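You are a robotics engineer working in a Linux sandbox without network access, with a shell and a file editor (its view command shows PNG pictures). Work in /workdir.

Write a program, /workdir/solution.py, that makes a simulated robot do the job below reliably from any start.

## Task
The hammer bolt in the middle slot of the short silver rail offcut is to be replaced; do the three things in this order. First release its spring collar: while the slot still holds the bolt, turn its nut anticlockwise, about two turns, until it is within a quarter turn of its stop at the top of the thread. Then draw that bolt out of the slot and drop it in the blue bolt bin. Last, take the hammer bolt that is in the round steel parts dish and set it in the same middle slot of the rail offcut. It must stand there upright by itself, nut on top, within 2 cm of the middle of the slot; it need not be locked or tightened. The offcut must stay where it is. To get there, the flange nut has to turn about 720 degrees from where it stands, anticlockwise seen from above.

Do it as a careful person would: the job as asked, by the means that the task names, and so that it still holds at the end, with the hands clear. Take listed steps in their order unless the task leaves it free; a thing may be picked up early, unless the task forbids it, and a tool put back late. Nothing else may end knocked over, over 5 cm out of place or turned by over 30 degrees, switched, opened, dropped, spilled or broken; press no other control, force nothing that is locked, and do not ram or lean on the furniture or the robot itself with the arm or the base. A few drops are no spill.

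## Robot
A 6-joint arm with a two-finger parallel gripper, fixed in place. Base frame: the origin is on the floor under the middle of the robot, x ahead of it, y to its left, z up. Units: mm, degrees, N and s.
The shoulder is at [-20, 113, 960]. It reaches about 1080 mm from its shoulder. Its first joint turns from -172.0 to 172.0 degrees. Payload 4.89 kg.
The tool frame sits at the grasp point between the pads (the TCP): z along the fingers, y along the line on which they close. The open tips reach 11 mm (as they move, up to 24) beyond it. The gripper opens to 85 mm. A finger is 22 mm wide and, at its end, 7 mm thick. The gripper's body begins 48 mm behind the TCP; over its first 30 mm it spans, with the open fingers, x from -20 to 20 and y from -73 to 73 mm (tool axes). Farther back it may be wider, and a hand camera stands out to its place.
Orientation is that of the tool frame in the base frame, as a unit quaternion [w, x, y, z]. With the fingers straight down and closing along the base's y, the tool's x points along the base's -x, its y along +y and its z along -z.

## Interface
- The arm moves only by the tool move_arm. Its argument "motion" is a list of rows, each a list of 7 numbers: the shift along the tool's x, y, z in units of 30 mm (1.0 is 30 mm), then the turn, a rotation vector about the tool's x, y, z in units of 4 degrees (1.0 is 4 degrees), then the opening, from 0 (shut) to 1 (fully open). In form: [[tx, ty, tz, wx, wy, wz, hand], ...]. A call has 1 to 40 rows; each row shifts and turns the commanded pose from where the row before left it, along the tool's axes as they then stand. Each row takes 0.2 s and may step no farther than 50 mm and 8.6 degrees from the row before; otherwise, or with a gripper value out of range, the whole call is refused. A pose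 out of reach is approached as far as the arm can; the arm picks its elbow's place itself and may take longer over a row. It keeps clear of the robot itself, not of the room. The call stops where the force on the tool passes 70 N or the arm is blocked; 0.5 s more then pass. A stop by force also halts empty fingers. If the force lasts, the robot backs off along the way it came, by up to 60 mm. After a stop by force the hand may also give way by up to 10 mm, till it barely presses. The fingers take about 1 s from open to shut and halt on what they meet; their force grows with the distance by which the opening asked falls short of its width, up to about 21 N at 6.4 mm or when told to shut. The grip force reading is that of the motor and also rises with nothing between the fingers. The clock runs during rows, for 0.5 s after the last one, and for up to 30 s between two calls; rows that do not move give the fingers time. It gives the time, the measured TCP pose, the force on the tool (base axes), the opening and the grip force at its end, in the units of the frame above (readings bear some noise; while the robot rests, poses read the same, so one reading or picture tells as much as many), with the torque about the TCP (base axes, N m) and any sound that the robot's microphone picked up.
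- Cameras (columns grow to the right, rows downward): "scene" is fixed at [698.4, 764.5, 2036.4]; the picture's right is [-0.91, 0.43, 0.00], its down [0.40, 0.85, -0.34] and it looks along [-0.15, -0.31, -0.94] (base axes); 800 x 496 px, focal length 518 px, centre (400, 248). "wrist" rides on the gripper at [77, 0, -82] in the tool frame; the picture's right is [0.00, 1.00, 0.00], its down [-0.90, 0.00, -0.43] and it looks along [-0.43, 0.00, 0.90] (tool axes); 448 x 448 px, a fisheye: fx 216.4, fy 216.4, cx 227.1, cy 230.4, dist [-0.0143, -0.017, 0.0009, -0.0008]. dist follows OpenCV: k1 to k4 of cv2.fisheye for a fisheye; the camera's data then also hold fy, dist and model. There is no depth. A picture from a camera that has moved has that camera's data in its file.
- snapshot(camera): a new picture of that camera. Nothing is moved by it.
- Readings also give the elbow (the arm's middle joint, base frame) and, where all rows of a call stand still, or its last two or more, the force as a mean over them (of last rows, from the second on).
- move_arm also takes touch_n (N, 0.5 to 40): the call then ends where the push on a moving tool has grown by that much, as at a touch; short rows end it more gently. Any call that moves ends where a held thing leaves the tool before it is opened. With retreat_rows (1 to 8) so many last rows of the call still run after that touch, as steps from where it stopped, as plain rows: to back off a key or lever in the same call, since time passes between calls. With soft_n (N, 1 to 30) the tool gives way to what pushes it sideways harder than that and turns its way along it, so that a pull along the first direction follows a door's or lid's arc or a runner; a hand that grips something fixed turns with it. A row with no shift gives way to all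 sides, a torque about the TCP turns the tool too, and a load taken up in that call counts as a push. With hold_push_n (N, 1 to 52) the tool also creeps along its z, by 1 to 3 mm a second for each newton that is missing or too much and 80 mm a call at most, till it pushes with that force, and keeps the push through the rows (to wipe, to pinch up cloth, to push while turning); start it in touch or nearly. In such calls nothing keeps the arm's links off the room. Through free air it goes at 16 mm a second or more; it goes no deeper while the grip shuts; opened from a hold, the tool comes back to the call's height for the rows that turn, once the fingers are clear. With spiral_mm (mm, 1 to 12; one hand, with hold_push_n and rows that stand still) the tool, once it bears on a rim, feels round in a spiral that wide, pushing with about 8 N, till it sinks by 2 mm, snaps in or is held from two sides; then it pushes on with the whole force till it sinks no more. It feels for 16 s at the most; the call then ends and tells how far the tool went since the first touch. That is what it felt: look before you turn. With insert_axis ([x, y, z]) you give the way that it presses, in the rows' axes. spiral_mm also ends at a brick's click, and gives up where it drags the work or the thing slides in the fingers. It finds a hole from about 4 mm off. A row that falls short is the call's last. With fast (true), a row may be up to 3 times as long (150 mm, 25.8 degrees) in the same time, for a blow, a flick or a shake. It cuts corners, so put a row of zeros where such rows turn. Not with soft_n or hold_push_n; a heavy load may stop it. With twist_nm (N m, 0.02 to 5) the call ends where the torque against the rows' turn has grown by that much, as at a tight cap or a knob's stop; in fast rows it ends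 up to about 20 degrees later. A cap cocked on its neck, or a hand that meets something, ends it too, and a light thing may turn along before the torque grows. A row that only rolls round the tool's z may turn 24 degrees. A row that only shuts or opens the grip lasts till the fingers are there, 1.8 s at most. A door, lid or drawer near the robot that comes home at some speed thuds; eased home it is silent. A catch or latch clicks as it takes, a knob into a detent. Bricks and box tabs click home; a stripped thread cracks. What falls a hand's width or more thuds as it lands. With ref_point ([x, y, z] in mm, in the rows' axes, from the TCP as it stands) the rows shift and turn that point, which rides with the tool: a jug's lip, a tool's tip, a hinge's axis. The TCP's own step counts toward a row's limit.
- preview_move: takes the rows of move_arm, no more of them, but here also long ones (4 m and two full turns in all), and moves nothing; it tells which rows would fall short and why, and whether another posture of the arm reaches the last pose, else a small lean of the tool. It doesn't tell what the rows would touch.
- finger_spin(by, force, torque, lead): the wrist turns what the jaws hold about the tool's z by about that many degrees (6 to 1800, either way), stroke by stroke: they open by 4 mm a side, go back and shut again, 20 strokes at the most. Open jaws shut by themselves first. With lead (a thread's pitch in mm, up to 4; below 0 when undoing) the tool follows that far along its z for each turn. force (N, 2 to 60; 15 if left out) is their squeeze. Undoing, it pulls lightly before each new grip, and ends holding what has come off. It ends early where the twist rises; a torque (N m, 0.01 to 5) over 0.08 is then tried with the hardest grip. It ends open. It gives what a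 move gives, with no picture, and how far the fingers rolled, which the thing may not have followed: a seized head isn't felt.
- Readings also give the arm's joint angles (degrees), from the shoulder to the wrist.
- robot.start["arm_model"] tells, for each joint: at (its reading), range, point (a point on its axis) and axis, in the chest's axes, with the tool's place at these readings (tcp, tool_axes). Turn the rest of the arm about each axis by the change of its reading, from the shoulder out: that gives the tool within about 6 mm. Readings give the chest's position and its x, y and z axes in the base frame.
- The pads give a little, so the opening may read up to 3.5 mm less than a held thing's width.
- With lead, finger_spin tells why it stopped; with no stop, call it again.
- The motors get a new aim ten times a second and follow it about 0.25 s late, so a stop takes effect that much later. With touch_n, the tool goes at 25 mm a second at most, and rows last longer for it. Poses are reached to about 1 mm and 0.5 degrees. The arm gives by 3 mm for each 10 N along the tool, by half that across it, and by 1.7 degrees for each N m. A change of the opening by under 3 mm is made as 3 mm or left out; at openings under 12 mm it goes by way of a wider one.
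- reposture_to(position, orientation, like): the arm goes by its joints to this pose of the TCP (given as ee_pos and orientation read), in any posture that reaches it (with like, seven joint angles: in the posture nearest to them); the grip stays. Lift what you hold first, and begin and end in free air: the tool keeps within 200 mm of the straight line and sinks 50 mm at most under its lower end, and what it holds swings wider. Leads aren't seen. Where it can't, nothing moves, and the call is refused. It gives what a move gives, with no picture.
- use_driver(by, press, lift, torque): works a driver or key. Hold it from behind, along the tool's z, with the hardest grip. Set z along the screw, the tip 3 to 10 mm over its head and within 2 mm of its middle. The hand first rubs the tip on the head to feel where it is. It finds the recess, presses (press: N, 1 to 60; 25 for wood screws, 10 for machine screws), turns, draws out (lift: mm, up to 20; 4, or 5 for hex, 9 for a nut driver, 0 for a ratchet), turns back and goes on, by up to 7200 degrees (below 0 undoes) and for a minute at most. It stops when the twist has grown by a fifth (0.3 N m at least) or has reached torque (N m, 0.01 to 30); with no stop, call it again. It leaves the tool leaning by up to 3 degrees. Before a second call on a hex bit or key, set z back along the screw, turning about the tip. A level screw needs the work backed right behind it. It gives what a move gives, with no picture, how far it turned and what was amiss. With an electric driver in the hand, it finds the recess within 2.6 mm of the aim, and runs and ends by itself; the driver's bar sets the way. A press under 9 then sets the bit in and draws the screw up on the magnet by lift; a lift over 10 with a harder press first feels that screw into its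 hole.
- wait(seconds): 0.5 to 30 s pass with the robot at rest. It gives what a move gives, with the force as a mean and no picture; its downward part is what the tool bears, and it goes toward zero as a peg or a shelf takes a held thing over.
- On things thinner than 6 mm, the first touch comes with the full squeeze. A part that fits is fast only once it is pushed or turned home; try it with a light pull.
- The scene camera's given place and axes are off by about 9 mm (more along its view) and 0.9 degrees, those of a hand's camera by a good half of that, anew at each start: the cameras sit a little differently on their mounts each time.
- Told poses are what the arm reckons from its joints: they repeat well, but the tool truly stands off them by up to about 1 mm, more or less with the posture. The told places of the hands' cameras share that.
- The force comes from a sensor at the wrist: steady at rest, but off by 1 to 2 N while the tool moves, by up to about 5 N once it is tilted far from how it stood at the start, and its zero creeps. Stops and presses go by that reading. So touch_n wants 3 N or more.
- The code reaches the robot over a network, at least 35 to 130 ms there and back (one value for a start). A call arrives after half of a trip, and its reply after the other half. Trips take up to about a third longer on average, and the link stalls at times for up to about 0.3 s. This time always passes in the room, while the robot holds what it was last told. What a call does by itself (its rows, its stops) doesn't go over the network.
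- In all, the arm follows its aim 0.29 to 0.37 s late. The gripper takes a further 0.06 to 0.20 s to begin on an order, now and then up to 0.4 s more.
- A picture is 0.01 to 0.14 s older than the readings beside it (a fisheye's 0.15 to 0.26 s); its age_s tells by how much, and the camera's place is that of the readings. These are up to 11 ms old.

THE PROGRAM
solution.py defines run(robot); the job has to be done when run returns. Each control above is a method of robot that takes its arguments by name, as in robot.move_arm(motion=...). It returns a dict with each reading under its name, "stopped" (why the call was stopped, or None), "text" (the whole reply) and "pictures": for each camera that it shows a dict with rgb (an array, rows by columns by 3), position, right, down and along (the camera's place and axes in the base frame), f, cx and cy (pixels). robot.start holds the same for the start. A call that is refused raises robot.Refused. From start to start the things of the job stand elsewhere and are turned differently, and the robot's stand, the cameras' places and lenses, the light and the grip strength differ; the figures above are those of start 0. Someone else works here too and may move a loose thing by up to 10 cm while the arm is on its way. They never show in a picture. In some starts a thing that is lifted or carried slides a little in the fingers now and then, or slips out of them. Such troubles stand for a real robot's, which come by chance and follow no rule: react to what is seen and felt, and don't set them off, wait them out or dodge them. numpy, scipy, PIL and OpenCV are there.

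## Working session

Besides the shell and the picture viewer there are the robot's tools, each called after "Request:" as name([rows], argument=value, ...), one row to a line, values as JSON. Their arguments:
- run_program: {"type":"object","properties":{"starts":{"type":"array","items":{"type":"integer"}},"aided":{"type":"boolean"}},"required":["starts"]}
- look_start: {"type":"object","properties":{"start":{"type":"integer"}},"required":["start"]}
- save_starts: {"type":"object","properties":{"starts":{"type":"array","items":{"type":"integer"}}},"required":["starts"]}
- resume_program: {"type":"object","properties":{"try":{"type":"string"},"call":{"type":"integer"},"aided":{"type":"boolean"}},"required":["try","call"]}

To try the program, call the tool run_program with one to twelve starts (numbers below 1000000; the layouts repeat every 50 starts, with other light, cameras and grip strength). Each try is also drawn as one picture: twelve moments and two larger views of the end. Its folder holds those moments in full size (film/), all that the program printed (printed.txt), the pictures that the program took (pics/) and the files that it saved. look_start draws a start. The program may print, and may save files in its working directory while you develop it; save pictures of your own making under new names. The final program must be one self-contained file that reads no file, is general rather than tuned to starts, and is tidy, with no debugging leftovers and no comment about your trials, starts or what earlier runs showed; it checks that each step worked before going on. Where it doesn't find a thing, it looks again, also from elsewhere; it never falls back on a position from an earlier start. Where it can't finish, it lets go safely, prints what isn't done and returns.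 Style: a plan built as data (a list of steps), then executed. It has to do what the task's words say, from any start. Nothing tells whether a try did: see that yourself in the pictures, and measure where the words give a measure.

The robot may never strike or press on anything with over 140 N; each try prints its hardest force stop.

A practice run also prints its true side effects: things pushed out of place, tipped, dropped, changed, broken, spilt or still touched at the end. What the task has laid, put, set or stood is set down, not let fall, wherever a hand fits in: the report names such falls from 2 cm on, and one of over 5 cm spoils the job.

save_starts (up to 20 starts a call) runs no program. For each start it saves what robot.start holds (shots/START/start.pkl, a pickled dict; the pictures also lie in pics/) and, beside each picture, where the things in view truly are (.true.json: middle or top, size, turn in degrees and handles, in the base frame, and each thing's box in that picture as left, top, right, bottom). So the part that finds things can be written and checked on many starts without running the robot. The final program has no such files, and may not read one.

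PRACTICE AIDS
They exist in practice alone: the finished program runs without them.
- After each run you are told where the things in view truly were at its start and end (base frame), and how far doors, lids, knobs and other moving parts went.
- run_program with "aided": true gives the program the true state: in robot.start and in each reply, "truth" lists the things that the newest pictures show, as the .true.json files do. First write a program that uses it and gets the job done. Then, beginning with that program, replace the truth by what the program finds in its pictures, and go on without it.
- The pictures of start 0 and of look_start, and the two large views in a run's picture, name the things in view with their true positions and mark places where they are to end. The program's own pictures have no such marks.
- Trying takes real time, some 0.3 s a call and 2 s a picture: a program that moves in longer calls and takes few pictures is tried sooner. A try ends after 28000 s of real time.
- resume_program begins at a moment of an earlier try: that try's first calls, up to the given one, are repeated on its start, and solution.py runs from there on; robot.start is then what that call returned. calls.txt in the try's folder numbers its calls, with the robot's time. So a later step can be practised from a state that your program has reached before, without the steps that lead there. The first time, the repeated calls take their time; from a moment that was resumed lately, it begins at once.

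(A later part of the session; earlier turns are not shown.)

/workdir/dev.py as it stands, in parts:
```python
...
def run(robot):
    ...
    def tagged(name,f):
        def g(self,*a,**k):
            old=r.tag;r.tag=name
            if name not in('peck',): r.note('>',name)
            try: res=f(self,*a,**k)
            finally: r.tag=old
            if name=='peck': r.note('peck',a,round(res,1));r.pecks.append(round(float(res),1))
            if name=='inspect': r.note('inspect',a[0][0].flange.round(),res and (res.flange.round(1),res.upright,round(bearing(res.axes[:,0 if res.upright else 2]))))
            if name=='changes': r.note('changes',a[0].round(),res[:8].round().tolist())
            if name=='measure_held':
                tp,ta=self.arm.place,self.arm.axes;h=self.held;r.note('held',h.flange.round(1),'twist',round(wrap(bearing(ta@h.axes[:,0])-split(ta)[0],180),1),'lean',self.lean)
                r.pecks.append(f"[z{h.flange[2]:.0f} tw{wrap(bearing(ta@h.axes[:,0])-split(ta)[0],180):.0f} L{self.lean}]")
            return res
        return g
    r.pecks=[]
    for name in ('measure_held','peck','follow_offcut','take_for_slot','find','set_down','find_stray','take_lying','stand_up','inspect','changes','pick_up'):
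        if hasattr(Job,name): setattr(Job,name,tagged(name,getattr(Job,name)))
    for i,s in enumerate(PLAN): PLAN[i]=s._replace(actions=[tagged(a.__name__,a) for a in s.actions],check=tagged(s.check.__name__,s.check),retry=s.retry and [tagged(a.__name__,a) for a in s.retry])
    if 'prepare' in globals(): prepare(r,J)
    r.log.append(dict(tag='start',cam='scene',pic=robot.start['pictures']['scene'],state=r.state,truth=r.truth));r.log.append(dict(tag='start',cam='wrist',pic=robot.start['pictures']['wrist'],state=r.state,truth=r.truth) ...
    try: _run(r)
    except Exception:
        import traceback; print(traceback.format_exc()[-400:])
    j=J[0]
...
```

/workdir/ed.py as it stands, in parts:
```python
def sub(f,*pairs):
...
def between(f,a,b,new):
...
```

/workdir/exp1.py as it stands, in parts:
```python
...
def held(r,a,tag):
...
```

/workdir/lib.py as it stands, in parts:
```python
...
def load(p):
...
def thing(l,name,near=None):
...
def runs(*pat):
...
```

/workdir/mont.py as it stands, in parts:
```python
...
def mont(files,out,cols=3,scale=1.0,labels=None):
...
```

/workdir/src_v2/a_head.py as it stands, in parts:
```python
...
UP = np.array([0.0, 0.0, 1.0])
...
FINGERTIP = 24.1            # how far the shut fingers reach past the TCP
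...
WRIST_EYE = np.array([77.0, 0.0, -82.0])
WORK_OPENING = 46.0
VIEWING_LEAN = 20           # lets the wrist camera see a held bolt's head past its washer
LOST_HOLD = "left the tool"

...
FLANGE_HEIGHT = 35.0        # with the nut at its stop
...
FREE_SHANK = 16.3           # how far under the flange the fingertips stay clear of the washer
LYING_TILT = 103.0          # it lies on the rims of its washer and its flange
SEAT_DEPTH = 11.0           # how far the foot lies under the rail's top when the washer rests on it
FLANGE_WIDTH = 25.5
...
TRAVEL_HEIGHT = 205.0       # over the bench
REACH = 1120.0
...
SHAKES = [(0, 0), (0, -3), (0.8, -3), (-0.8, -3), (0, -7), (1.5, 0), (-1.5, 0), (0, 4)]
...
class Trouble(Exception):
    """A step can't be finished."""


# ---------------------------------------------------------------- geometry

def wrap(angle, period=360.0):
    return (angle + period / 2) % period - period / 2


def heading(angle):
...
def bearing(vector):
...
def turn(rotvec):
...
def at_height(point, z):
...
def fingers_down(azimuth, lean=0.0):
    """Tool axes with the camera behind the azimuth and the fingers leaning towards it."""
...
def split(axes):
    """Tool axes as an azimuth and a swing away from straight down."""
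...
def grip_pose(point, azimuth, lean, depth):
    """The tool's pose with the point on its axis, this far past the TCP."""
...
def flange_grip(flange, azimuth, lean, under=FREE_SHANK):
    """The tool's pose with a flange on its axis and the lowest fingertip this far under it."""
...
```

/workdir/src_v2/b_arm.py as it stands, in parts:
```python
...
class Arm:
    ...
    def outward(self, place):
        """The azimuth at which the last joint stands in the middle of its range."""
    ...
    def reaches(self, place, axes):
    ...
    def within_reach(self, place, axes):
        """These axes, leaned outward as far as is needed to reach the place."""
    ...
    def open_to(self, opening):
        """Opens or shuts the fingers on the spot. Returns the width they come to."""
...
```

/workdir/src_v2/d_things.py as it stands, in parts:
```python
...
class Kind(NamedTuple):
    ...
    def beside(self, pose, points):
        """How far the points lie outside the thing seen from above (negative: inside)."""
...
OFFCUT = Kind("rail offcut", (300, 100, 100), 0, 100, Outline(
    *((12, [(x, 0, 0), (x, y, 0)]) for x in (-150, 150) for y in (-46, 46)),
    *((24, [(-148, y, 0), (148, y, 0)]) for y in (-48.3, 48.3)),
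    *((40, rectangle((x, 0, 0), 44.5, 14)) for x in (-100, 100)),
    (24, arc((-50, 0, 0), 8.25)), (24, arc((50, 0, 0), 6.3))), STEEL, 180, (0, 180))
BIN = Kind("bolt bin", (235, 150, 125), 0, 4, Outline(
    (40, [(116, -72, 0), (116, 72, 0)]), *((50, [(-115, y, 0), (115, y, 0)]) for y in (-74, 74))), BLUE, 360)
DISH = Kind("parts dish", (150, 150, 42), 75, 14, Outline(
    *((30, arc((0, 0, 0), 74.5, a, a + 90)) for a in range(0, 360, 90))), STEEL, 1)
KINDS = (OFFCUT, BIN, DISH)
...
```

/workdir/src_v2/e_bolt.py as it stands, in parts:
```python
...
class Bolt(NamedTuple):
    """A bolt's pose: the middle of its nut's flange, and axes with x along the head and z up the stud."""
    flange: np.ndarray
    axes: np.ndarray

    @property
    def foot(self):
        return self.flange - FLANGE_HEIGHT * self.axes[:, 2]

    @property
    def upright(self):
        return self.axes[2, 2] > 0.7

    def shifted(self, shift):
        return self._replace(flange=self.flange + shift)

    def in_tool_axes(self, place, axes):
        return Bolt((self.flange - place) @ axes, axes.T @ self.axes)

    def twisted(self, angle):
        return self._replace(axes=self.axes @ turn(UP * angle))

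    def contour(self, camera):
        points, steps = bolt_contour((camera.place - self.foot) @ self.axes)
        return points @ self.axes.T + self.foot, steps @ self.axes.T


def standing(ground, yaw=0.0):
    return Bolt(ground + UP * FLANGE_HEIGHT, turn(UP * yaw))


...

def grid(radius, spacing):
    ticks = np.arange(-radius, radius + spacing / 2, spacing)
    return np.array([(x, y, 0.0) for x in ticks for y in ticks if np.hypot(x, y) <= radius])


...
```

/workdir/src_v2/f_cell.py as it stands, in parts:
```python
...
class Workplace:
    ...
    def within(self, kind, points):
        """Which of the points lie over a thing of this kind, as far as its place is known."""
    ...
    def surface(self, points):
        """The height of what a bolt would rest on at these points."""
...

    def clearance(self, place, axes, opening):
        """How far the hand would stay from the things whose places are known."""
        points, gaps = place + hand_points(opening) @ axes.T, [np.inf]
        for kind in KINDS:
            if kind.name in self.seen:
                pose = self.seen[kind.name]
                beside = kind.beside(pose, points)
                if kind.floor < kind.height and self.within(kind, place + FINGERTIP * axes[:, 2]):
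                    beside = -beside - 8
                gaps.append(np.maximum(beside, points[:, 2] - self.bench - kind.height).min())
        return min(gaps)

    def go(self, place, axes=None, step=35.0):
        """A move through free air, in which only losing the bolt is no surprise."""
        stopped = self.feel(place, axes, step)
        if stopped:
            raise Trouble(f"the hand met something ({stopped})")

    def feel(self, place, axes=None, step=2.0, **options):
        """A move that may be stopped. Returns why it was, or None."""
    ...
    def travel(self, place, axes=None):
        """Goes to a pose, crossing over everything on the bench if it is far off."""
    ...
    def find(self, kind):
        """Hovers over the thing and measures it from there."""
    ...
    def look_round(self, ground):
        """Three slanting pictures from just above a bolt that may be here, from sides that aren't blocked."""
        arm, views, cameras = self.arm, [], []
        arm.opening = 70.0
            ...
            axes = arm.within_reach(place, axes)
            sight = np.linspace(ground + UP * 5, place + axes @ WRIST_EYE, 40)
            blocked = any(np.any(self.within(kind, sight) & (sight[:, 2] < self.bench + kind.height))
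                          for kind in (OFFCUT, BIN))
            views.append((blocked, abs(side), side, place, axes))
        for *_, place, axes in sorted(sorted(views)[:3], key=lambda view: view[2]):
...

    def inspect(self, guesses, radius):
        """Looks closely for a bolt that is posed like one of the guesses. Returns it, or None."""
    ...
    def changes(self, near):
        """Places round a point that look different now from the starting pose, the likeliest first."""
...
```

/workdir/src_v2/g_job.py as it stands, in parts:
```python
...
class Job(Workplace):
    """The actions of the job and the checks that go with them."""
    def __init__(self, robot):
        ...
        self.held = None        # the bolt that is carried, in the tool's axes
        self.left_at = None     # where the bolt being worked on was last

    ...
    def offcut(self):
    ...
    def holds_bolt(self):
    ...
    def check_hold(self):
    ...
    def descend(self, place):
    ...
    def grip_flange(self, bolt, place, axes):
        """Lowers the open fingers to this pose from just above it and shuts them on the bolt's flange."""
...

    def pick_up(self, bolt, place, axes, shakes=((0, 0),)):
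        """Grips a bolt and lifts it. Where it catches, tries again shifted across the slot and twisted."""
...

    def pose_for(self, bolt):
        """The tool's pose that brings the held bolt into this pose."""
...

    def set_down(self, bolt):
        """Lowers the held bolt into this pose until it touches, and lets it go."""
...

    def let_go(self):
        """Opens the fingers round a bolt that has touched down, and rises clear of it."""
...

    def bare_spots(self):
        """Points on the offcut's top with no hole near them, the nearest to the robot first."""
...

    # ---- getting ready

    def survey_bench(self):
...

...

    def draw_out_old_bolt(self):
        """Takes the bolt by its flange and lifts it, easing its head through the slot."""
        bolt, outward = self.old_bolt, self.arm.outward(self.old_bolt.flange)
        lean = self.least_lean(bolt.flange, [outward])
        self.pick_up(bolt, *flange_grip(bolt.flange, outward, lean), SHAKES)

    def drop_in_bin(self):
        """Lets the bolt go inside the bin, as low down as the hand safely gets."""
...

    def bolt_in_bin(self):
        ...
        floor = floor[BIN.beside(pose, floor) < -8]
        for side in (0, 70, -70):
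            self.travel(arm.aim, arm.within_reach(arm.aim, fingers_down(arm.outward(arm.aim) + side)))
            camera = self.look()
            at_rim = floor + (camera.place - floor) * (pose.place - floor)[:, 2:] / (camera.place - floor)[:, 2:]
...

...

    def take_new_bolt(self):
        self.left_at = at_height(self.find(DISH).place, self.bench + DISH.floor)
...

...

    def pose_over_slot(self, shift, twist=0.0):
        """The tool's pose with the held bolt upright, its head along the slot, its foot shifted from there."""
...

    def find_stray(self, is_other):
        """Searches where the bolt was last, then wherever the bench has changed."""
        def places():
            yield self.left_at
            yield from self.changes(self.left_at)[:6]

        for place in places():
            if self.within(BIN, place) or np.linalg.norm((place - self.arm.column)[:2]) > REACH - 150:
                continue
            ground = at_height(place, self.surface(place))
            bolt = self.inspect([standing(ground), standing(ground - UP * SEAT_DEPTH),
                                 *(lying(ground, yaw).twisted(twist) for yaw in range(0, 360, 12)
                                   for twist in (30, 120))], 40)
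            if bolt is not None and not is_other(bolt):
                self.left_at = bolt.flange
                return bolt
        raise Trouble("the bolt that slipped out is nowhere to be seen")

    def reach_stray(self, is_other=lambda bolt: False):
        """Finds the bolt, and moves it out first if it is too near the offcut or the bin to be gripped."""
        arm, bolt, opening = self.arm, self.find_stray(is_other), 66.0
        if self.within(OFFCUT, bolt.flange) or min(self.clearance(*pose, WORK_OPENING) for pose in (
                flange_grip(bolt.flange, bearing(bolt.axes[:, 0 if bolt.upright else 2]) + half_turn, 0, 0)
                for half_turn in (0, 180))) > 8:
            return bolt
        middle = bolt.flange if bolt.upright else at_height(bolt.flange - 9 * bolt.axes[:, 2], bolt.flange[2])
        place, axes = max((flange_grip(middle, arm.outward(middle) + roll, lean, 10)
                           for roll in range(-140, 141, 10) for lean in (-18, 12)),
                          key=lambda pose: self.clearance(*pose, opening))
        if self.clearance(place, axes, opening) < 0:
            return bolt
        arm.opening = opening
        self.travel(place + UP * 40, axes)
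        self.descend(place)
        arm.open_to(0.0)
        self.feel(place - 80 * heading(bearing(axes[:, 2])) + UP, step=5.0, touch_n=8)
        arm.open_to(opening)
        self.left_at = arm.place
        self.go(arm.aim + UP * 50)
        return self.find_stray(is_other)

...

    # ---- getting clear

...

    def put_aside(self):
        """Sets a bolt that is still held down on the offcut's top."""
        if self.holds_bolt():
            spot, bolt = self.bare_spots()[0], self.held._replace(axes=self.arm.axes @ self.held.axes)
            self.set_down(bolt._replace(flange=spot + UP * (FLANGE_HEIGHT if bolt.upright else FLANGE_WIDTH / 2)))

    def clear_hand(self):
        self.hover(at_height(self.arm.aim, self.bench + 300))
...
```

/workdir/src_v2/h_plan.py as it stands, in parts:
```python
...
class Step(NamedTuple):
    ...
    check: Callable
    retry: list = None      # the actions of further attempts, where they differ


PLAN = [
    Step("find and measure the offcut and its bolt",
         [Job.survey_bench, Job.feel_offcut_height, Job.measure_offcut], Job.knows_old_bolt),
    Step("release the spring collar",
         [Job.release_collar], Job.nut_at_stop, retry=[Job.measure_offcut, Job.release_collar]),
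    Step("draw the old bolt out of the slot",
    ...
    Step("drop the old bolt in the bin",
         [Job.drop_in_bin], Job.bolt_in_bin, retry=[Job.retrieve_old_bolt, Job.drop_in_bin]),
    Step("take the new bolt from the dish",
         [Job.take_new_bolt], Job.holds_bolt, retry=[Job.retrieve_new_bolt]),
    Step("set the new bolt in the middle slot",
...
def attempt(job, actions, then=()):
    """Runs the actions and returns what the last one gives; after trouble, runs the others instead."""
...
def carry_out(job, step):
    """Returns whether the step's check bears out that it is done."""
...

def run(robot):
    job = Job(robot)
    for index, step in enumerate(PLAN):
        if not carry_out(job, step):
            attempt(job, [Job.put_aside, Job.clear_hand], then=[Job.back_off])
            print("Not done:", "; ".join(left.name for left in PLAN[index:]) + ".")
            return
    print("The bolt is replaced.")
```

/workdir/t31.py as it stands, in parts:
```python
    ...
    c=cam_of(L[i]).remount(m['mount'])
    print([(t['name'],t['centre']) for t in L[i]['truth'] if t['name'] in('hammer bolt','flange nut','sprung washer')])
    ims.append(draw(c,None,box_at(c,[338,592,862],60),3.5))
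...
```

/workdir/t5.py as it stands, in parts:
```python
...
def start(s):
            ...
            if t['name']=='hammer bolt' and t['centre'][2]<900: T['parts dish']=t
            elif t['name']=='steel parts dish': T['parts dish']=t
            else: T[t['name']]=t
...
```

```bash
cd /workdir; for s in 11 13; do echo == $s; awk '/> drop_in_bin/{p=1} /> take_new_bolt/{p=0} p' runs/020_start$s/trace.txt | cut -c1-190 | head -48; done
```

```text
== 11
# > drop_in_bin
# > find
50 3 [0.0, 0.0, -45.2, 0.0, 0.0, 0.0] 0 > t 132.6 [246.0, 764.0, 1055.2] az 66.2 tilt 0.3 F [-0.7, 0.4, -0.4] Mz -0.02 w 25.2 26.0 j6 0.3  
51 22 [-183.6, -682.1, -15.9, 6.6, -14.0, 50.3] 0 > t 137.8 [857.3, 370.7, 1134.7] az 16.1 tilt 16.2 F [-0.1, 1.5, -0.1] Mz -0.04 w 25.2 25.9 j6 0.1  
52 snap 7 wrist find
53 5 [-50.9, 36.4, 104.4, -0.8, -12.0, -2.1] 0 > t 141.4 [927.0, 431.1, 1054.6] az 18.3 tilt 28.0 F [0.8, 0.7, -0.4] Mz 0.0 w 25.2 26.1 j6 0.2  
54 6 18 [37.4, -0.0, 76.3, 0.0, 4.0, -0.0] 0 > t 145.7 [927.5, 430.8, 970.1] az 18.4 tilt 24.2 F [1.8, 1.4, -0.4] Mz -0.02 w 25.2 25.9 j6 0.1  
55 2 [-0.3, 0.0, -0.6, 0.0, 0.0, 0.0] 0 > t 146.8 [927.6, 430.8, 970.2] az 18.4 tilt 24.2 F [1.4, 1.8, -0.9] Mz -0.04 w 25.2 25.3 j6 0.1  
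56 1 [0.0, 0.0, 0.0, 0.0, 0.0, 0.0] 46 > t 148.1 [927.5, 431.2, 970.5] az 18.2 tilt 24.1 F [1.1, 1.3, 0.4] Mz -0.03 w 46.1 0.1 j6 0.2  
57 5 [-16.3, 0.0, -36.5, 0.0, 0.0, 0.0] 46 > t 149.8 [927.6, 431.2, 1010.5] az 18.2 tilt 24.0 F [0.5, 1.4, 0.5] Mz -0.05 w 46.1 0.1 j6 0.2  
58 3 [-18.7, 0.0, -40.1, -0.0, -4.0, 0.0] 46 > t 151.1 [927.4, 431.3, 1055.0] az 18.1 tilt 27.9 F [0.5, 0.8, 1.2] Mz -0.02 w 46.1 0.0 j6 0.3  
# > bolt_in_bin
# > find
59 5 [47.9, -19.3, -107.9, 0.5, 12.0, 1.1] 46 > t 152.9 [850.6, 385.3, 1135.1] az 17.2 tilt 16.0 F [0.8, 0.8, 0.5] Mz 0.0 w 46.1 0.1 j6 0.0  
60 snap 8 wrist find
61 2 [0.0, 0.0, 0.0, 0.0, 0.0, 0.0] 46 > t 155.3 [850.6, 385.4, 1134.9] az 17.2 tilt 16.0 F [0.7, 0.9, 0.6] Mz -0.01 w 46.1 0.2 j6 0.0  
62 snap 9 wrist bolt_in_bin
== 13
# > drop_in_bin
# > find
48 3 [0.0, 0.0, -45.2, 0.0, 0.0, 0.0] 0 > t 123.5 [456.0, 616.4, 1055.5] az 46.7 tilt 0.1 F [0.7, -0.7, -1.8] Mz -0.02 w 25.5 28.9 j6 0.1  
49 16 [-214.5, -459.6, -34.5, 4.6, -15.1, 33.7] 0 > t 127.5 [876.4, 326.7, 1135.8] az 12.9 tilt 16.0 F [0.3, 0.1, -1.6] Mz 0.01 w 25.5 28.9 j6 0.2  
50 snap 7 wrist find
51 5 [-68.6, 35.8, 115.3, -0.9, -18.0, -2.0] 0 > t 130.8 [973.1, 387.7, 1055.4] az 15.4 tilt 34.1 F [-0.6, -1.0, -1.2] Mz 0.09 w 25.5 29.1 j6 -0.2  
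52 6 17 [45.2, 0.0, 72.0, -0.0, 4.0, 0.0] 0 > t 134.9 [973.9, 388.0, 970.5] az 15.5 tilt 30.0 F [-0.2, -0.3, -0.8] Mz 0.05 w 25.5 29.1 j6 -0.2  
53 2 [-0.4, -0.0, -0.6, 0.0, 0.0, 0.0] 0 > t 135.9 [973.0, 388.2, 971.5] az 15.5 tilt 30.0 F [-0.8, -0.7, -1.1] Mz 0.06 w 25.5 29.1 j6 -0.2  
54 1 [0.0, 0.0, 0.0, 0.0, 0.0, 0.0] 46 > t 137.2 [973.0, 388.2, 971.5] az 15.5 tilt 30.0 F [-0.6, -0.8, 0.0] Mz 0.06 w 46.0 0.0 j6 -0.2  
55 5 [-20.0, -0.0, -34.6, 0.0, 0.0, 0.0] 46 > t 138.8 [972.8, 388.0, 1011.2] az 15.5 tilt 29.9 F [-0.5, -0.3, -1.0] Mz 0.03 w 46.0 0.0 j6 -0.2  
56 3 [-22.8, -0.0, -38.0, 0.0, -4.0, -0.0] 46 > t 140.1 [973.4, 388.1, 1056.3] az 15.4 tilt 34.0 F [-0.3, -1.1, -0.6] Mz 0.1 w 46.0 0.1 j6 -0.1  
# > bolt_in_bin
# > find
57 5 [59.9, -33.1, -120.6, 0.9, 18.0, 1.9] 46 > t 141.8 [876.2, 328.4, 1136.2] az 13.3 tilt 16.0 F [-0.2, -1.2, -0.8] Mz 0.05 w 46.0 0.0 j6 -0.2  
58 snap 8 wrist find
59 2 [0.0, 0.0, 0.0, 0.0, 0.0, 0.0] 46 > t 144.3 [876.3, 328.3, 1136.0] az 13.3 tilt 15.9 F [0.0, -0.7, -0.9] Mz 0.03 w 46.0 0.1 j6 -0.2  
60 snap 9 wrist bolt_in_bin
61 11 [0.0, 0.0, 0.0, 0.0, 0.0, -70.0] 46 > t 147.2 [876.5, 328.6, 1135.9] az 83.2 tilt 15.8 F [0.1, -0.8, -0.1] Mz 0.04 w 46.0 0.0 j6 -70.0  
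62 snap 10 wrist bolt_in_bin
63 20 [0.0, 0.0, 0.0, -0.0, 0.0, 140.0] 46 > t 152.0 [876.2, 328.6, 1136.4] az -56.8 tilt 16.0 F [0.0, -1.0, -1.0] Mz 0.04 w 46.0 0.1 j6 69.9  
64 snap 11 wrist bolt_in_bin
# > retrieve_old_bolt
# > find_stray
# > changes
65 18 [340.6, -357.2, -275.6, 10.2, 11.5, -56.7] 85 > t 156.3 [347.7, 170.9, 1334.4] az -0.0 tilt 0.3 F [-0.1, -0.6, -0.1] Mz -0.02 w 85.1 0.1 j6 7.1  
66 2 [-0.7, -0.7, 1.8, 0.0, 0.0, 0.0] 85 > t 157.3 [348.9, 169.8, 1332.5] az -0.1 tilt 0.3 F [0.0, -1.1, 0.3] Mz 0.0 w 85.1 0.1 j6 6.9  
67 snap 12 scene changes
68 snap 13 wrist changes
# changes [977. 389. 965.] [[941.0, 449.0, 867.0]]
69 1 [0.0, 0.0, 0.0, 0.0, 0.0, 0.0] 46 > t 159.0 [348.8, 169.8, 1332.5] az -0.1 tilt 0.3 F [0.0, -0.9, 0.4] Mz 0.0 w 46.0 0.1 j6 6.9  
70 2 [0.0, 0.0, 0.0, 0.0, 0.0, 0.0] 46 > t 160.0 [348.8, 169.8, 1332.5] az -0.1 tilt 0.3 F [-0.1, -0.8, 0.1] Mz 0.0 w 46.0 0.0 j6 6.9  
# > bolt_in_bin
# > find
71 18 [-508.6, 98.0, 267.1, -1.8, -15.9, -13.3] 46 > t 164.2 [877.1, 328.5, 1134.5] az 13.1 tilt 16.0 F [-0.1, -1.3, -0.1] Mz 0.05 w 46.0 0.0 j6 0.0  
72 snap 14 wrist find
73 2 [0.0, 0.0, 0.0, 0.0, 0.0, 0.0] 46 > t 166.8 [877.0, 328.4, 1134.5] az 13.1 tilt 16.0 F [-0.2, -1.2, -0.5] Mz 0.05 w 46.0 0.1 j6 0.0  
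74 snap 15 wrist bolt_in_bin
75 11 [0.0, 0.0, 0.0, 0.0, 0.0, -70.0] 46 > t 169.7 [876.8, 328.4, 1134.2] az 83.0 tilt 15.7 F [-0.2, -0.9, 0.3] Mz 0.04 w 46.0 0.2 j6 -69.9  
76 snap 16 wrist bolt_in_bin
77 20 [0.0, 0.0, 0.0, 0.0, 0.0, 140.0] 46 > t 174.4 [877.2, 328.4, 1134.3] az -56.9 tilt 16.0 F [-0.2, -0.9, -0.7] Mz 0.04 w 46.0 0.1 j6 70.0  
78 snap 17 wrist bolt_in_bin
# > retrieve_old_bolt
# > find_stray
# > changes
79 18 [340.7, -357.1, -275.6, 10.2, 11.5, -56.7] 85 > t 178.7 [348.5, 169.9, 1332.7] az 0.2 tilt 0.0 F [0.3, -0.1, -0.3] Mz 0.0 w 85.1 0.1 j6 6.7  
80 snap 18 scene changes
81 snap 19 wrist changes
# changes [977. 389. 965.] [[941.0, 449.0, 867.0]]
```

```bash
cd /workdir; cat > t33.py <<'E'
exec(open('lib.py').read())
ims=[]
L=load('runs/020_start13')
for i in (9,10,11): ims.append(L[i]['pic']['rgb'][...,::-1])
L=load('runs/020_start11')
for i in (7,8,9):
    print(i,[(t['name'],t['centre'],t.get('turn')) for t in L[i]['truth'] if t['name'] in('bolt bin','hammer bolt')])
for i in (7,8): ims.append(L[i]['pic']['rgb'][...,::-1])
print(L[-1]['seen'])
mont(ims,'v/a.png')
for n,L,m in runs('020*','016*'):
    b=[thing(l,'bolt bin') for l in L if l['truth'] and thing(l,'bolt bin')]
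    print(n,b[0]['centre'],np.subtract(b[-1]['centre'],b[0]['centre']).round(1),end=' | ')
E
timeout 200 python t33.py; ls runs/020_start11/film
```

```text
7 [('hammer bolt', [862.0, 372.0, 1119.0], None), ('bolt bin', [963.0, 433.0, 912.0], None)]
8 [('hammer bolt', [952.0, 454.0, 869.0], None), ('bolt bin', [962.0, 441.0, 912.0], None)]
9 [('hammer bolt', [952.0, 454.0, 869.0], None), ('bolt bin', [962.0, 441.0, 912.0], None)]
{'rail offcut': (array([246.07502069, 763.49680297, 949.78223334]), np.float64(348.21852676951767)), 'bolt bin': (array([940.24882349, 440.62936846, 972.835877  ]), np.float64(184.3053666365491)), 'parts dish': (array([471.23990278, 440.85538718, 890.60565746]), np.float64(0.05240880403506692))}
020_start11 [963.0, 433.0, 912.0] [-1.  8.  0.] | 020_start13 [988.0, 400.0, 912.0] [0. 0. 0.] | 020_start15 [770.0, 426.0, 912.0] [0. 0. 0.] | 020_start16 [912.0, 463.0, 912.0] [0. 0. 0.] | 020_start18 [725.0, 513.0, 912.0] [0. 0. 0.] | 020_start19 [729.0, 347.0, 912.0] [0. 0. 0.] | 020_start20 [885.0, 447.0, 912.0] [0. 0. 0.] | 020_start21 [735.0, -172.0, 912.0] [0. 0. 1.] | 020_start22 [896.0, 378.0, 912.0] [0. 0. 0.] | 020_start23 [605.0, 520.0, 912.0] [0. 0. 0.] | 020_start26 [888.0, 474.0, 912.0] [0. 1. 0.] | 020_start9 [732.0, 371.0, 912.0] [0. 0. 0.] | 016_start10 [556.0, -6.0, 912.0] [0. 0. 1.] | 016_start12 [884.0, -251.0, 912.0] [0. 0. 0.] | 016_start14 [954.0, -238.0, 912.0] [0. 0. 0.] | 016_start17 [878.0, 383.0, 912.0] [0. 0. 0.] | 016_start24 [910.0, -220.0, 912.0] [0. 0. 0.] | 016_start25 [368.0, -576.0, 912.0] [0. 0. 0.] | 016_start36 [958.0, -313.0, 912.0] [0. 0. 0.] | 016_start39 [786.0, 421.0, 912.0] [0. 0. 0.] | 016_start5 [911.0, -220.0, 912.0] [0. 0. 0.] | 016_start7 [475.0, -79.0, 912.0] [0. 0. 1.] | 00_0s.png
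01_27s.png
02_39s.png
03_63s.png
04_79s.png
05_90s.png
06_106s.png
07_120s.png
08_146s.png
09_177s.png
10_197s.png
11_221s.png
```

View /workdir/v/a.png

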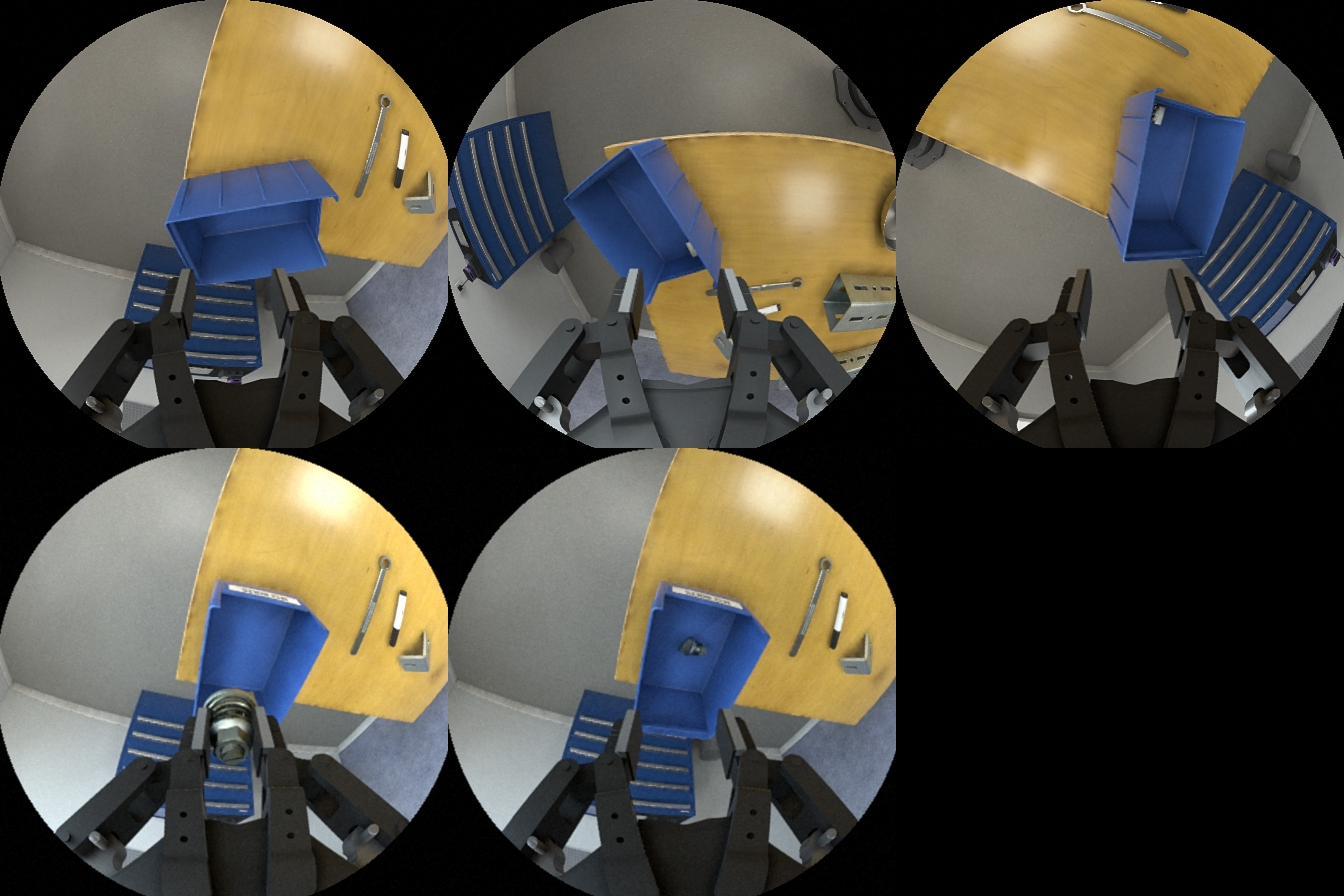

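```bash
cd /workdir; cat > t34.py <<'E'
exec(open('lib.py').read())
for n,L,m in runs('020*','016*','015*'):
    seen={};out=[]
    for l in L:
        for t in l['truth'] or []:
            if t['name'] in('flange nut','sprung washer','hammer bolt'): continue
            seen.setdefault(t['name'],[]).append(t['centre'])
    for k,v in seen.items():
        u=np.unique(np.round(np.array(v)/6),axis=0)
        if len(u)>1 and np.ptp(v,axis=0).max()>5: out.append((k,(u*6).tolist()))
    d=[thing(l,'steel parts dish') for l in L if l['truth'] and thing(l,'steel parts dish')][0]['centre']
    b=[thing(l,'hammer bolt',d)['centre'] for l in L if l['tag']=='inspect' and thing(l,'hammer bolt')][0]
    print(n,np.subtract(b,d),out)
E
timeout 250 python t34.py
```

```text
020_start11 [ 0.  0. 19.] [('bolt bin', [[960.0, 432.0, 912.0], [960.0, 444.0, 912.0]])]
020_start13 [ 0.  0. 19.] []
020_start15 [ 0.  0. 19.] []
020_start16 [ 0.  0. 19.] []
020_start18 [ 0.  0. 19.] []
020_start19 [ 0.  0. 19.] []
020_start20 [ 0.  0. 19.] []
020_start21 [ 0.  0. 19.] []
020_start22 [ 0.  0. 19.] []
020_start23 [ 0.  0. 19.] []
020_start26 [ 0.  0. 19.] []
020_start9 [ 0.  0. 19.] []Traceback (most recent call last):
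  File "/workdir/t34.py", line 12, in <module>
    b=[thing(l,'hammer bolt',d)['centre'] for l in L if l['tag']=='inspect' and thing(l,'hammer bolt')][0]
      ~~~~~~~~~~~~~~~~~~~~~~~~~~~~~~~~~~~~~~~~~~~~~~~~~~~~~~~~~~~~~~~~~~~~~~~~~~~~~~~~~~~~~~~~~~~~~~~~~^^^
IndexError: list index out of range
```

```bash
cd /workdir; cat > e1.py <<'E'
exec(open('ed.py').read())
sub('src/a_head.py',
("LYING_TILT = 103.0          # it lies on the rims of its washer and its flange\n",
 "HALF_TILT = 45.0            # it can rest on its head's edge and its washer's rim\n"
 "LYING_TILT = 103.0          # or on the rims of its washer and its flange\n"
 "RESTING_HEIGHTS = {0.0: FLANGE_HEIGHT, HALF_TILT: 28.6, LYING_TILT: 12.8}   # of the flange's middle\n"),
("WORK_OPENING = 46.0\n","WORK_OPENING = 46.0\nMOST_ROLL = 140.0           # either way from the middle of the last joint's range\n"))
sub('src/e_bolt.py',
("""    @property
    def upright(self):
        return self.axes[2, 2] > 0.7
""","""    @property
    def tilt(self):
        \"\"\"The nearest of the tilts at which a bolt comes to rest.\"\"\"
        return min(RESTING_HEIGHTS, key=lambda tilt: abs(np.cos(np.radians(tilt)) - self.axes[2, 2]))

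    @property
    def upright(self):
        return self.tilt == 0
"""))
between('src/e_bolt.py','def standing(','def grid(','''def resting(ground, yaw=0.0, tilt=0.0):
    """A bolt at rest with its flange over this point: its head along the yaw, or tipped over towards it."""
    bolt = Bolt(ground + UP * RESTING_HEIGHTS[tilt], turn(UP * yaw) @ turn([0, tilt, 0]))
    return bolt.twisted(90) if tilt else bolt


''')
sub('src/f_cell.py',
("""    def go(self, place, axes=None, step=35.0):""",
'''    def fits(self, place, axes, opening=WORK_OPENING, margin=0.0):
        """Whether the hand can come down into this pose."""
        return (abs(wrap(split(axes)[0] - self.arm.outward(place))) < MOST_ROLL
                and self.arm.reaches(place, axes) and self.arm.reaches(place + UP * 40, axes)
                and self.clearance(place, axes, opening) > margin)

    def go(self, place, axes=None, step=35.0):'''),
("""            sight = np.linspace(ground + UP * 5, place + axes @ WRIST_EYE, 40)
            blocked = any(np.any(self.within(kind, sight) & (sight[:, 2] < self.bench + kind.height))
                          for kind in (OFFCUT, BIN))
""","""            sight = np.linspace(ground + UP * 5 + grid(20, 20), place + axes @ WRIST_EYE, 40)
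            blocked = sum(np.sum(self.within(kind, sight) & (sight[..., 2] < self.bench + kind.height))
                          for kind in (OFFCUT, BIN))
"""))
f='src/g_job.py'
s=open(f).read().replace('standing(','resting(');open(f,'w').write(s)
between(f,'    def pick_up(','    def pose_for(','''    def pick_up(self, bolt, place, axes):
        """Grips a bolt and lifts it. Where it catches, tries again shifted across the slot and twisted."""
        self.grip_flange(bolt, place, axes)
        for side, twist in SHAKES:
            start = place + side * self.offcut.axes[:, 1]
            self.go(start, turn(UP * twist) @ axes)
            if not self.feel(start + UP * 28, step=3.0, touch_n=10):
                self.held = bolt.in_tool_axes(place, axes)
                self.check_hold()
                return
        raise Trouble("the bolt doesn't come free")

    def flange_grips(self, bolt):
        """The ways to grip a bolt by its flange as it rests, the most upright first."""
        if bolt.upright:
            azimuths, under = self.arm.outward(bolt.flange) + np.array([0, 40, -40, 80, -80, 120, -120]), FREE_SHANK
        else:
            azimuths, under = bearing(bolt.axes[:, 2]) + np.array([0, 180]), 10.0
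        grips = (flange_grip(bolt.flange, azimuth, lean, under)
                 for lean in sorted(range(-30, 41, 2), key=abs) for azimuth in azimuths)
        return (grip for grip in grips if self.fits(*grip))

    def take(self, bolt):
        self.pick_up(bolt, *first(self.flange_grips(bolt), "the hand doesn't get at the bolt"))

''')
between(f,'    def set_down(','    def let_go(','''    def set_down(self, bolts):
        """Lowers the held bolt into the first of these poses that the hand can do, and lets it go."""
        place, axes = first((pose for pose in map(self.pose_for, bolts) if self.fits(*pose)),
                            "there is no room to set the bolt down")
        self.travel(place + UP * 40, axes)
        self.check_hold()
        self.go(place + UP * 18)
        if not self.feel(place - UP * 8, step=1.5, touch_n=5):
            raise Trouble("the bolt doesn't touch down")
        self.let_go()

''')
sub(f,("""    # ---- getting ready
""",'''    def parking_poses(self, tilt):
        """Poses in which a bolt can rest on the offcut's top."""
        return [resting(spot + 0.1 * tilt * heading(yaw), yaw, tilt) for spot in self.bare_spots()
                for yaw in self.arm.outward(spot) + np.array([110, -110, 70, -70, 0, 180])]

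    # ---- getting ready
'''))
between(f,'    def draw_out_old_bolt(','    def drop_in_bin(','''    def draw_out_old_bolt(self):
        self.take(self.old_bolt)

''')
sub(f,("""        for side in (0, 70, -70):
            self.travel(arm.aim, arm.within_reach(arm.aim, fingers_down(arm.outward(arm.aim) + side)))
""","""        above = at_height(pose.place, self.bench + TRAVEL_HEIGHT)
        arm.opening = arm.FULL_OPENING
        for side in (0, 120, -120):
            self.travel(above, arm.within_reach(above, fingers_down(arm.outward(above) + side)))
"""))
between(f,'    def take_new_bolt(','    def pose_over_slot(','''    def find_dish(self):
        self.left_at = at_height(self.find(DISH).place, self.bench + DISH.floor)

    def take_new_bolt(self):
        bolt = self.inspect([resting(self.left_at)], 45)
        if bolt is None:
            raise Trouble("no bolt stands in the dish")
        self.take_for_slot(bolt)

    def slot_grips(self, bolt):
        """The grips on a standing bolt that reach the slot, those that show its head best first."""
        arm, slot, grips = self.arm, self.offcut.place + UP * (FLANGE_HEIGHT + 20), []
        for lean, twist, half_turn in itertools.product(range(0, 41, 4), range(-40, 41, 5), (0, 180)):
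            azimuth = bearing(bolt.axes[:, 0]) - twist + half_turn
            roll = abs(wrap(azimuth - arm.outward(bolt.flange)))
            grips.append((0.5 * abs(lean - VIEWING_LEAN) + abs(twist) + 0.05 * roll, azimuth, lean, twist))
        for _, azimuth, lean, twist in sorted(grips):
            at_slot = arm.outward(slot) + wrap(self.offcut.yaw - twist - arm.outward(slot), 180)
            if (self.fits(*flange_grip(bolt.flange, azimuth, lean), margin=4)
                    and all(arm.reaches(*flange_grip(slot, at_slot + more, lean)) for more in (-8, 8))):
                yield azimuth, lean, twist

    def take_for_slot(self, bolt):
        azimuth, self.lean, twist = first(self.slot_grips(bolt), "no grip on the new bolt reaches the slot")
        self.pick_up(Bolt(bolt.flange, turn(UP * (azimuth + twist))), *flange_grip(bolt.flange, azimuth, self.lean))

''')
between(f,'    def find_stray(','    # ---- getting clear','''    def find_stray(self, is_other):
        """Searches where the bolt was last, then wherever the bench has changed."""
        def places():
            yield self.left_at
            yield from self.changes(self.left_at)[:6]

        for place in places():
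            if self.within(BIN, place) or np.linalg.norm((place - self.arm.column)[:2]) > REACH - 150:
                continue
            ground = at_height(place, self.surface(place))
            tipped = [resting(ground, yaw, tilt).twisted(twist) for yaw in range(0, 360, 12)
                      for tilt, twist in ((HALF_TILT, 0), (LYING_TILT, 30), (LYING_TILT, 120))]
            bolt = self.inspect([resting(ground), resting(ground - UP * SEAT_DEPTH), *tipped], 40)
            if bolt is not None and not is_other(bolt):
                self.left_at = bolt.flange
                ground = at_height(bolt.flange, self.surface(bolt.flange))
                return bolt if bolt.upright else resting(ground, bearing(bolt.axes[:, 2]), bolt.tilt)
        raise Trouble("the bolt that slipped out is nowhere to be seen")

    def pull_from_wall(self, bolt):
        """Pinches a bolt along the wall that it rests by, and slides it to where there is more room."""
        arm, opening = self.arm, 66.0
        middle = at_height(bolt.flange - 9 * bolt.axes[:, 2], bolt.flange[2])
        pinches = [flange_grip(middle, arm.outward(middle) + roll, lean, 10)
                   for roll in range(-135, 136, 5) for lean in (-18, -8, 0, 12)]
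        place, axes = first(sorted((pinch for pinch in pinches if self.fits(*pinch, opening)),
                                   key=lambda pinch: -self.clearance(*pinch, opening)),
                            "the hand doesn't get at the bolt")
        shifts = [shift for shift in grid(70, 10)
                  if all(self.fits(place + share * shift, axes, opening) for share in (0.25, 0.5, 0.75, 1))]
        shift = max(shifts, key=lambda shift: self.room(middle + shift) - 0.2 * np.linalg.norm(shift))
        arm.opening = opening
        self.travel(place + UP * 40, axes)
        self.descend(place)
        arm.open_to(0.0)
        self.feel(place + shift + UP, step=5.0, touch_n=6)
        arm.open_to(opening)
        self.left_at = middle + arm.place - place
        self.go(arm.aim + UP * 40)

    def reach_stray(self, is_other=lambda bolt: False):
        bolt = self.find_stray(is_other)
        if any(self.flange_grips(bolt)):
            return bolt
        self.pull_from_wall(bolt)
        return self.find_stray(is_other)

    def regrip_aslant(self):
        """Lays a bolt that is held crosswise on the offcut, and takes it again from over its nut."""
        def aslant(bolt):
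            place, axes = grip_pose(bolt.flange, bearing(bolt.axes[:, 2]), -LYING_TILT / 2, FINGERTIP - 9)
            return place + 5.5 * axes[:, 0], axes

        bolt = first((bolt for bolt in self.parking_poses(LYING_TILT)
                      if self.fits(*self.pose_for(bolt)) and self.fits(*aslant(bolt))),
                     "there is no room to stand the bolt up")
        self.set_down([bolt])
        self.pick_up(bolt, *aslant(bolt))

    def retrieve_old_bolt(self):
        if not self.holds_bolt():
            self.take(self.reach_stray(lambda bolt: bolt.upright and self.within(DISH, bolt.foot)))

    def retrieve_new_bolt(self):
        """Gets the bolt back in hand; if it can't be taken for the slot as it rests, stands it on the offcut."""
        if self.holds_bolt() and self.held_for_slot:
            return
        if not self.holds_bolt():
            bolt = self.reach_stray()
            if bolt.upright and any(self.slot_grips(bolt)):
                return self.take_for_slot(bolt)
            self.take(bolt)
        if self.held.axes[2, 2] > -0.5:
            self.regrip_aslant()
        self.set_down(self.parking_poses(0.0))
        bolt = self.reach_stray()
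        if not bolt.upright:
            raise Trouble("the bolt fell over again")
        self.take_for_slot(bolt)

''')
between(f,'    def put_aside(','    def clear_hand(','''    def put_aside(self):
        """Sets a bolt that is still held down on the offcut's top."""
        if self.holds_bolt():
            self.set_down(self.parking_poses(0.0) + self.parking_poses(LYING_TILT))

''')
sub('src/a_head.py',('''    """A step can't be finished."""
''','''    """A step can't be finished."""


def first(choices, lack):
    """The first of the choices; it is trouble if there is none."""
    for choice in choices:
        return choice
    raise Trouble(lack)
'''))
sub('src/f_cell.py',("""    def clearance(self""",'''    def room(self, point):
        """How far a point lies from the nearest wall."""
        return min(abs(kind.beside(self.seen[kind.name], point)) for kind in KINDS if kind.name in self.seen)

    def clearance(self'''))
E
python e1.py; grep -n "first\b" src/*.py | grep -v '"""' | cut -c1-170
```

```text
src/a_head.py:42:USUAL_BENCH_HEIGHT = 850.0  # only a first guess: the height is felt
src/a_head.py:49:# Sideways shifts of the head's near and far end to try at the slot, the likeliest first.
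src/a_head.py:64:def first(choices, lack):
src/b_arm.py:64:        (first, swing0), (last, swing1) = split(self.aim_axes), split(axes)
src/b_arm.py:66:        first, last = out0 + wrap(first - out0), out1 + wrap(last - out1)
src/b_arm.py:67:        angle = abs(last - first) + np.linalg.norm(swing1 - swing0)
src/b_arm.py:70:                 turn(swing0 + share * (swing1 - swing0)) @ fingers_down(first + share * (last - first)))
src/c_view.py:100:def arc(centre, radius, first=0.0, last=360.0):
src/c_view.py:101:    return np.array(centre) + radius * np.array([heading(a) for a in np.linspace(first, last, 48)])
src/g_job.py:65:        self.pick_up(bolt, *first(self.flange_grips(bolt), "the hand doesn't get at the bolt"))
src/g_job.py:74:        place, axes = first((pose for pose in map(self.pose_for, bolts) if self.fits(*pose)),
src/g_job.py:162:        first, last = (outward - 30, outward + 30) if lean else (outward - 60, outward + 60)
src/g_job.py:166:            azimuth = first + (flats - first + 5) % 60 - 5
src/g_job.py:265:        azimuth, self.lean, twist = first(self.slot_grips(bolt), "no grip on the new bolt reaches the slot")
src/g_job.py:353:        place, axes = first(sorted((pinch for pinch in pinches if self.fits(*pinch, opening)),
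src/g_job.py:381:        bolt = first((bolt for bolt in self.parking_poses(LYING_TILT)
```

```bash
cd /workdir; cat > e2.py <<'E'
exec(open('ed.py').read())
import re
sub('src/a_head.py',("def first(choices","def choose(choices"))
f='src/g_job.py'
s=open(f).read();s=re.sub(r'\bfirst\(','choose(',s);open(f,'w').write(s)
sub(f,
("""                            "there is no room to set the bolt down")""","""                             "there is no room to set the bolt down")"""),
("""                                   key=lambda pinch: -self.clearance(*pinch, opening)),
                            "the hand""","""                                    key=lambda pinch: -self.clearance(*pinch, opening)),
                             "the hand"""),
("""                      if self.fits(*self.pose_for(bolt)) and self.fits(*aslant(bolt))),
                     "there""","""                       if self.fits(*self.pose_for(bolt)) and self.fits(*aslant(bolt))),
                      "there"""),
("        self.left_at = None     #","        self.gripped_for_slot = False\n        self.left_at = None     #"),
("                self.held = bolt.in_tool_axes(place, axes)\n","                self.held, self.gripped_for_slot = bolt.in_tool_axes(place, axes), False\n"),
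("*flange_grip(bolt.flange, azimuth, self.lean))\n","""*flange_grip(bolt.flange, azimuth, self.lean))
        self.gripped_for_slot = True

    def holds_new_bolt(self):
        return self.holds_bolt() and self.gripped_for_slot
"""),
("if self.holds_bolt() and self.held_for_slot:","if self.holds_new_bolt():"),
("resting(spot + 0.1 * tilt * heading(yaw), yaw, tilt) for spot","resting(spot + (10 if tilt else 0) * heading(yaw), yaw, tilt) for spot"),
)
sub('src/h_plan.py',
("""where they differ
""","""where they differ
    vital: bool = True      # whether the later steps depend on it
"""),
("retry=[Job.retrieve_old_bolt, Job.drop_in_bin]),","retry=[Job.retrieve_old_bolt, Job.drop_in_bin], vital=False),"),
("[Job.take_new_bolt], Job.holds_bolt, retry=[Job.retrieve_new_bolt]),","[Job.find_dish, Job.take_new_bolt], Job.holds_new_bolt, retry=[Job.find_dish, Job.retrieve_new_bolt]),"))
between('src/h_plan.py','def run(robot):',None,'''def run(robot):
    job, undone = Job(robot), []
    for index, step in enumerate(PLAN):
        if not carry_out(job, step):
            attempt(job, [Job.put_aside, Job.clear_hand], then=[Job.back_off])
            if step.vital or job.holds_bolt():
                undone += PLAN[index:]
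                break
            undone.append(step)
    print("Not done: " + "; ".join(step.name for step in undone) + "." if undone else "The bolt is replaced.")
''')
sub('dev.py',("'take_lying','stand_up',","'take','regrip_aslant','pull_from_wall',"),("res.upright,round","res.tilt,round"))
E
python e2.py; ./build.sh dev.py drop.py; python -m pyflakes solution.py 2>&1 | head; grep -n "standing" src/*.py
```

```text
python3.13: No module named pyflakes
src/g_job.py:253:        """The grips on a standing bolt that reach the slot, those that show its head best first."""
```

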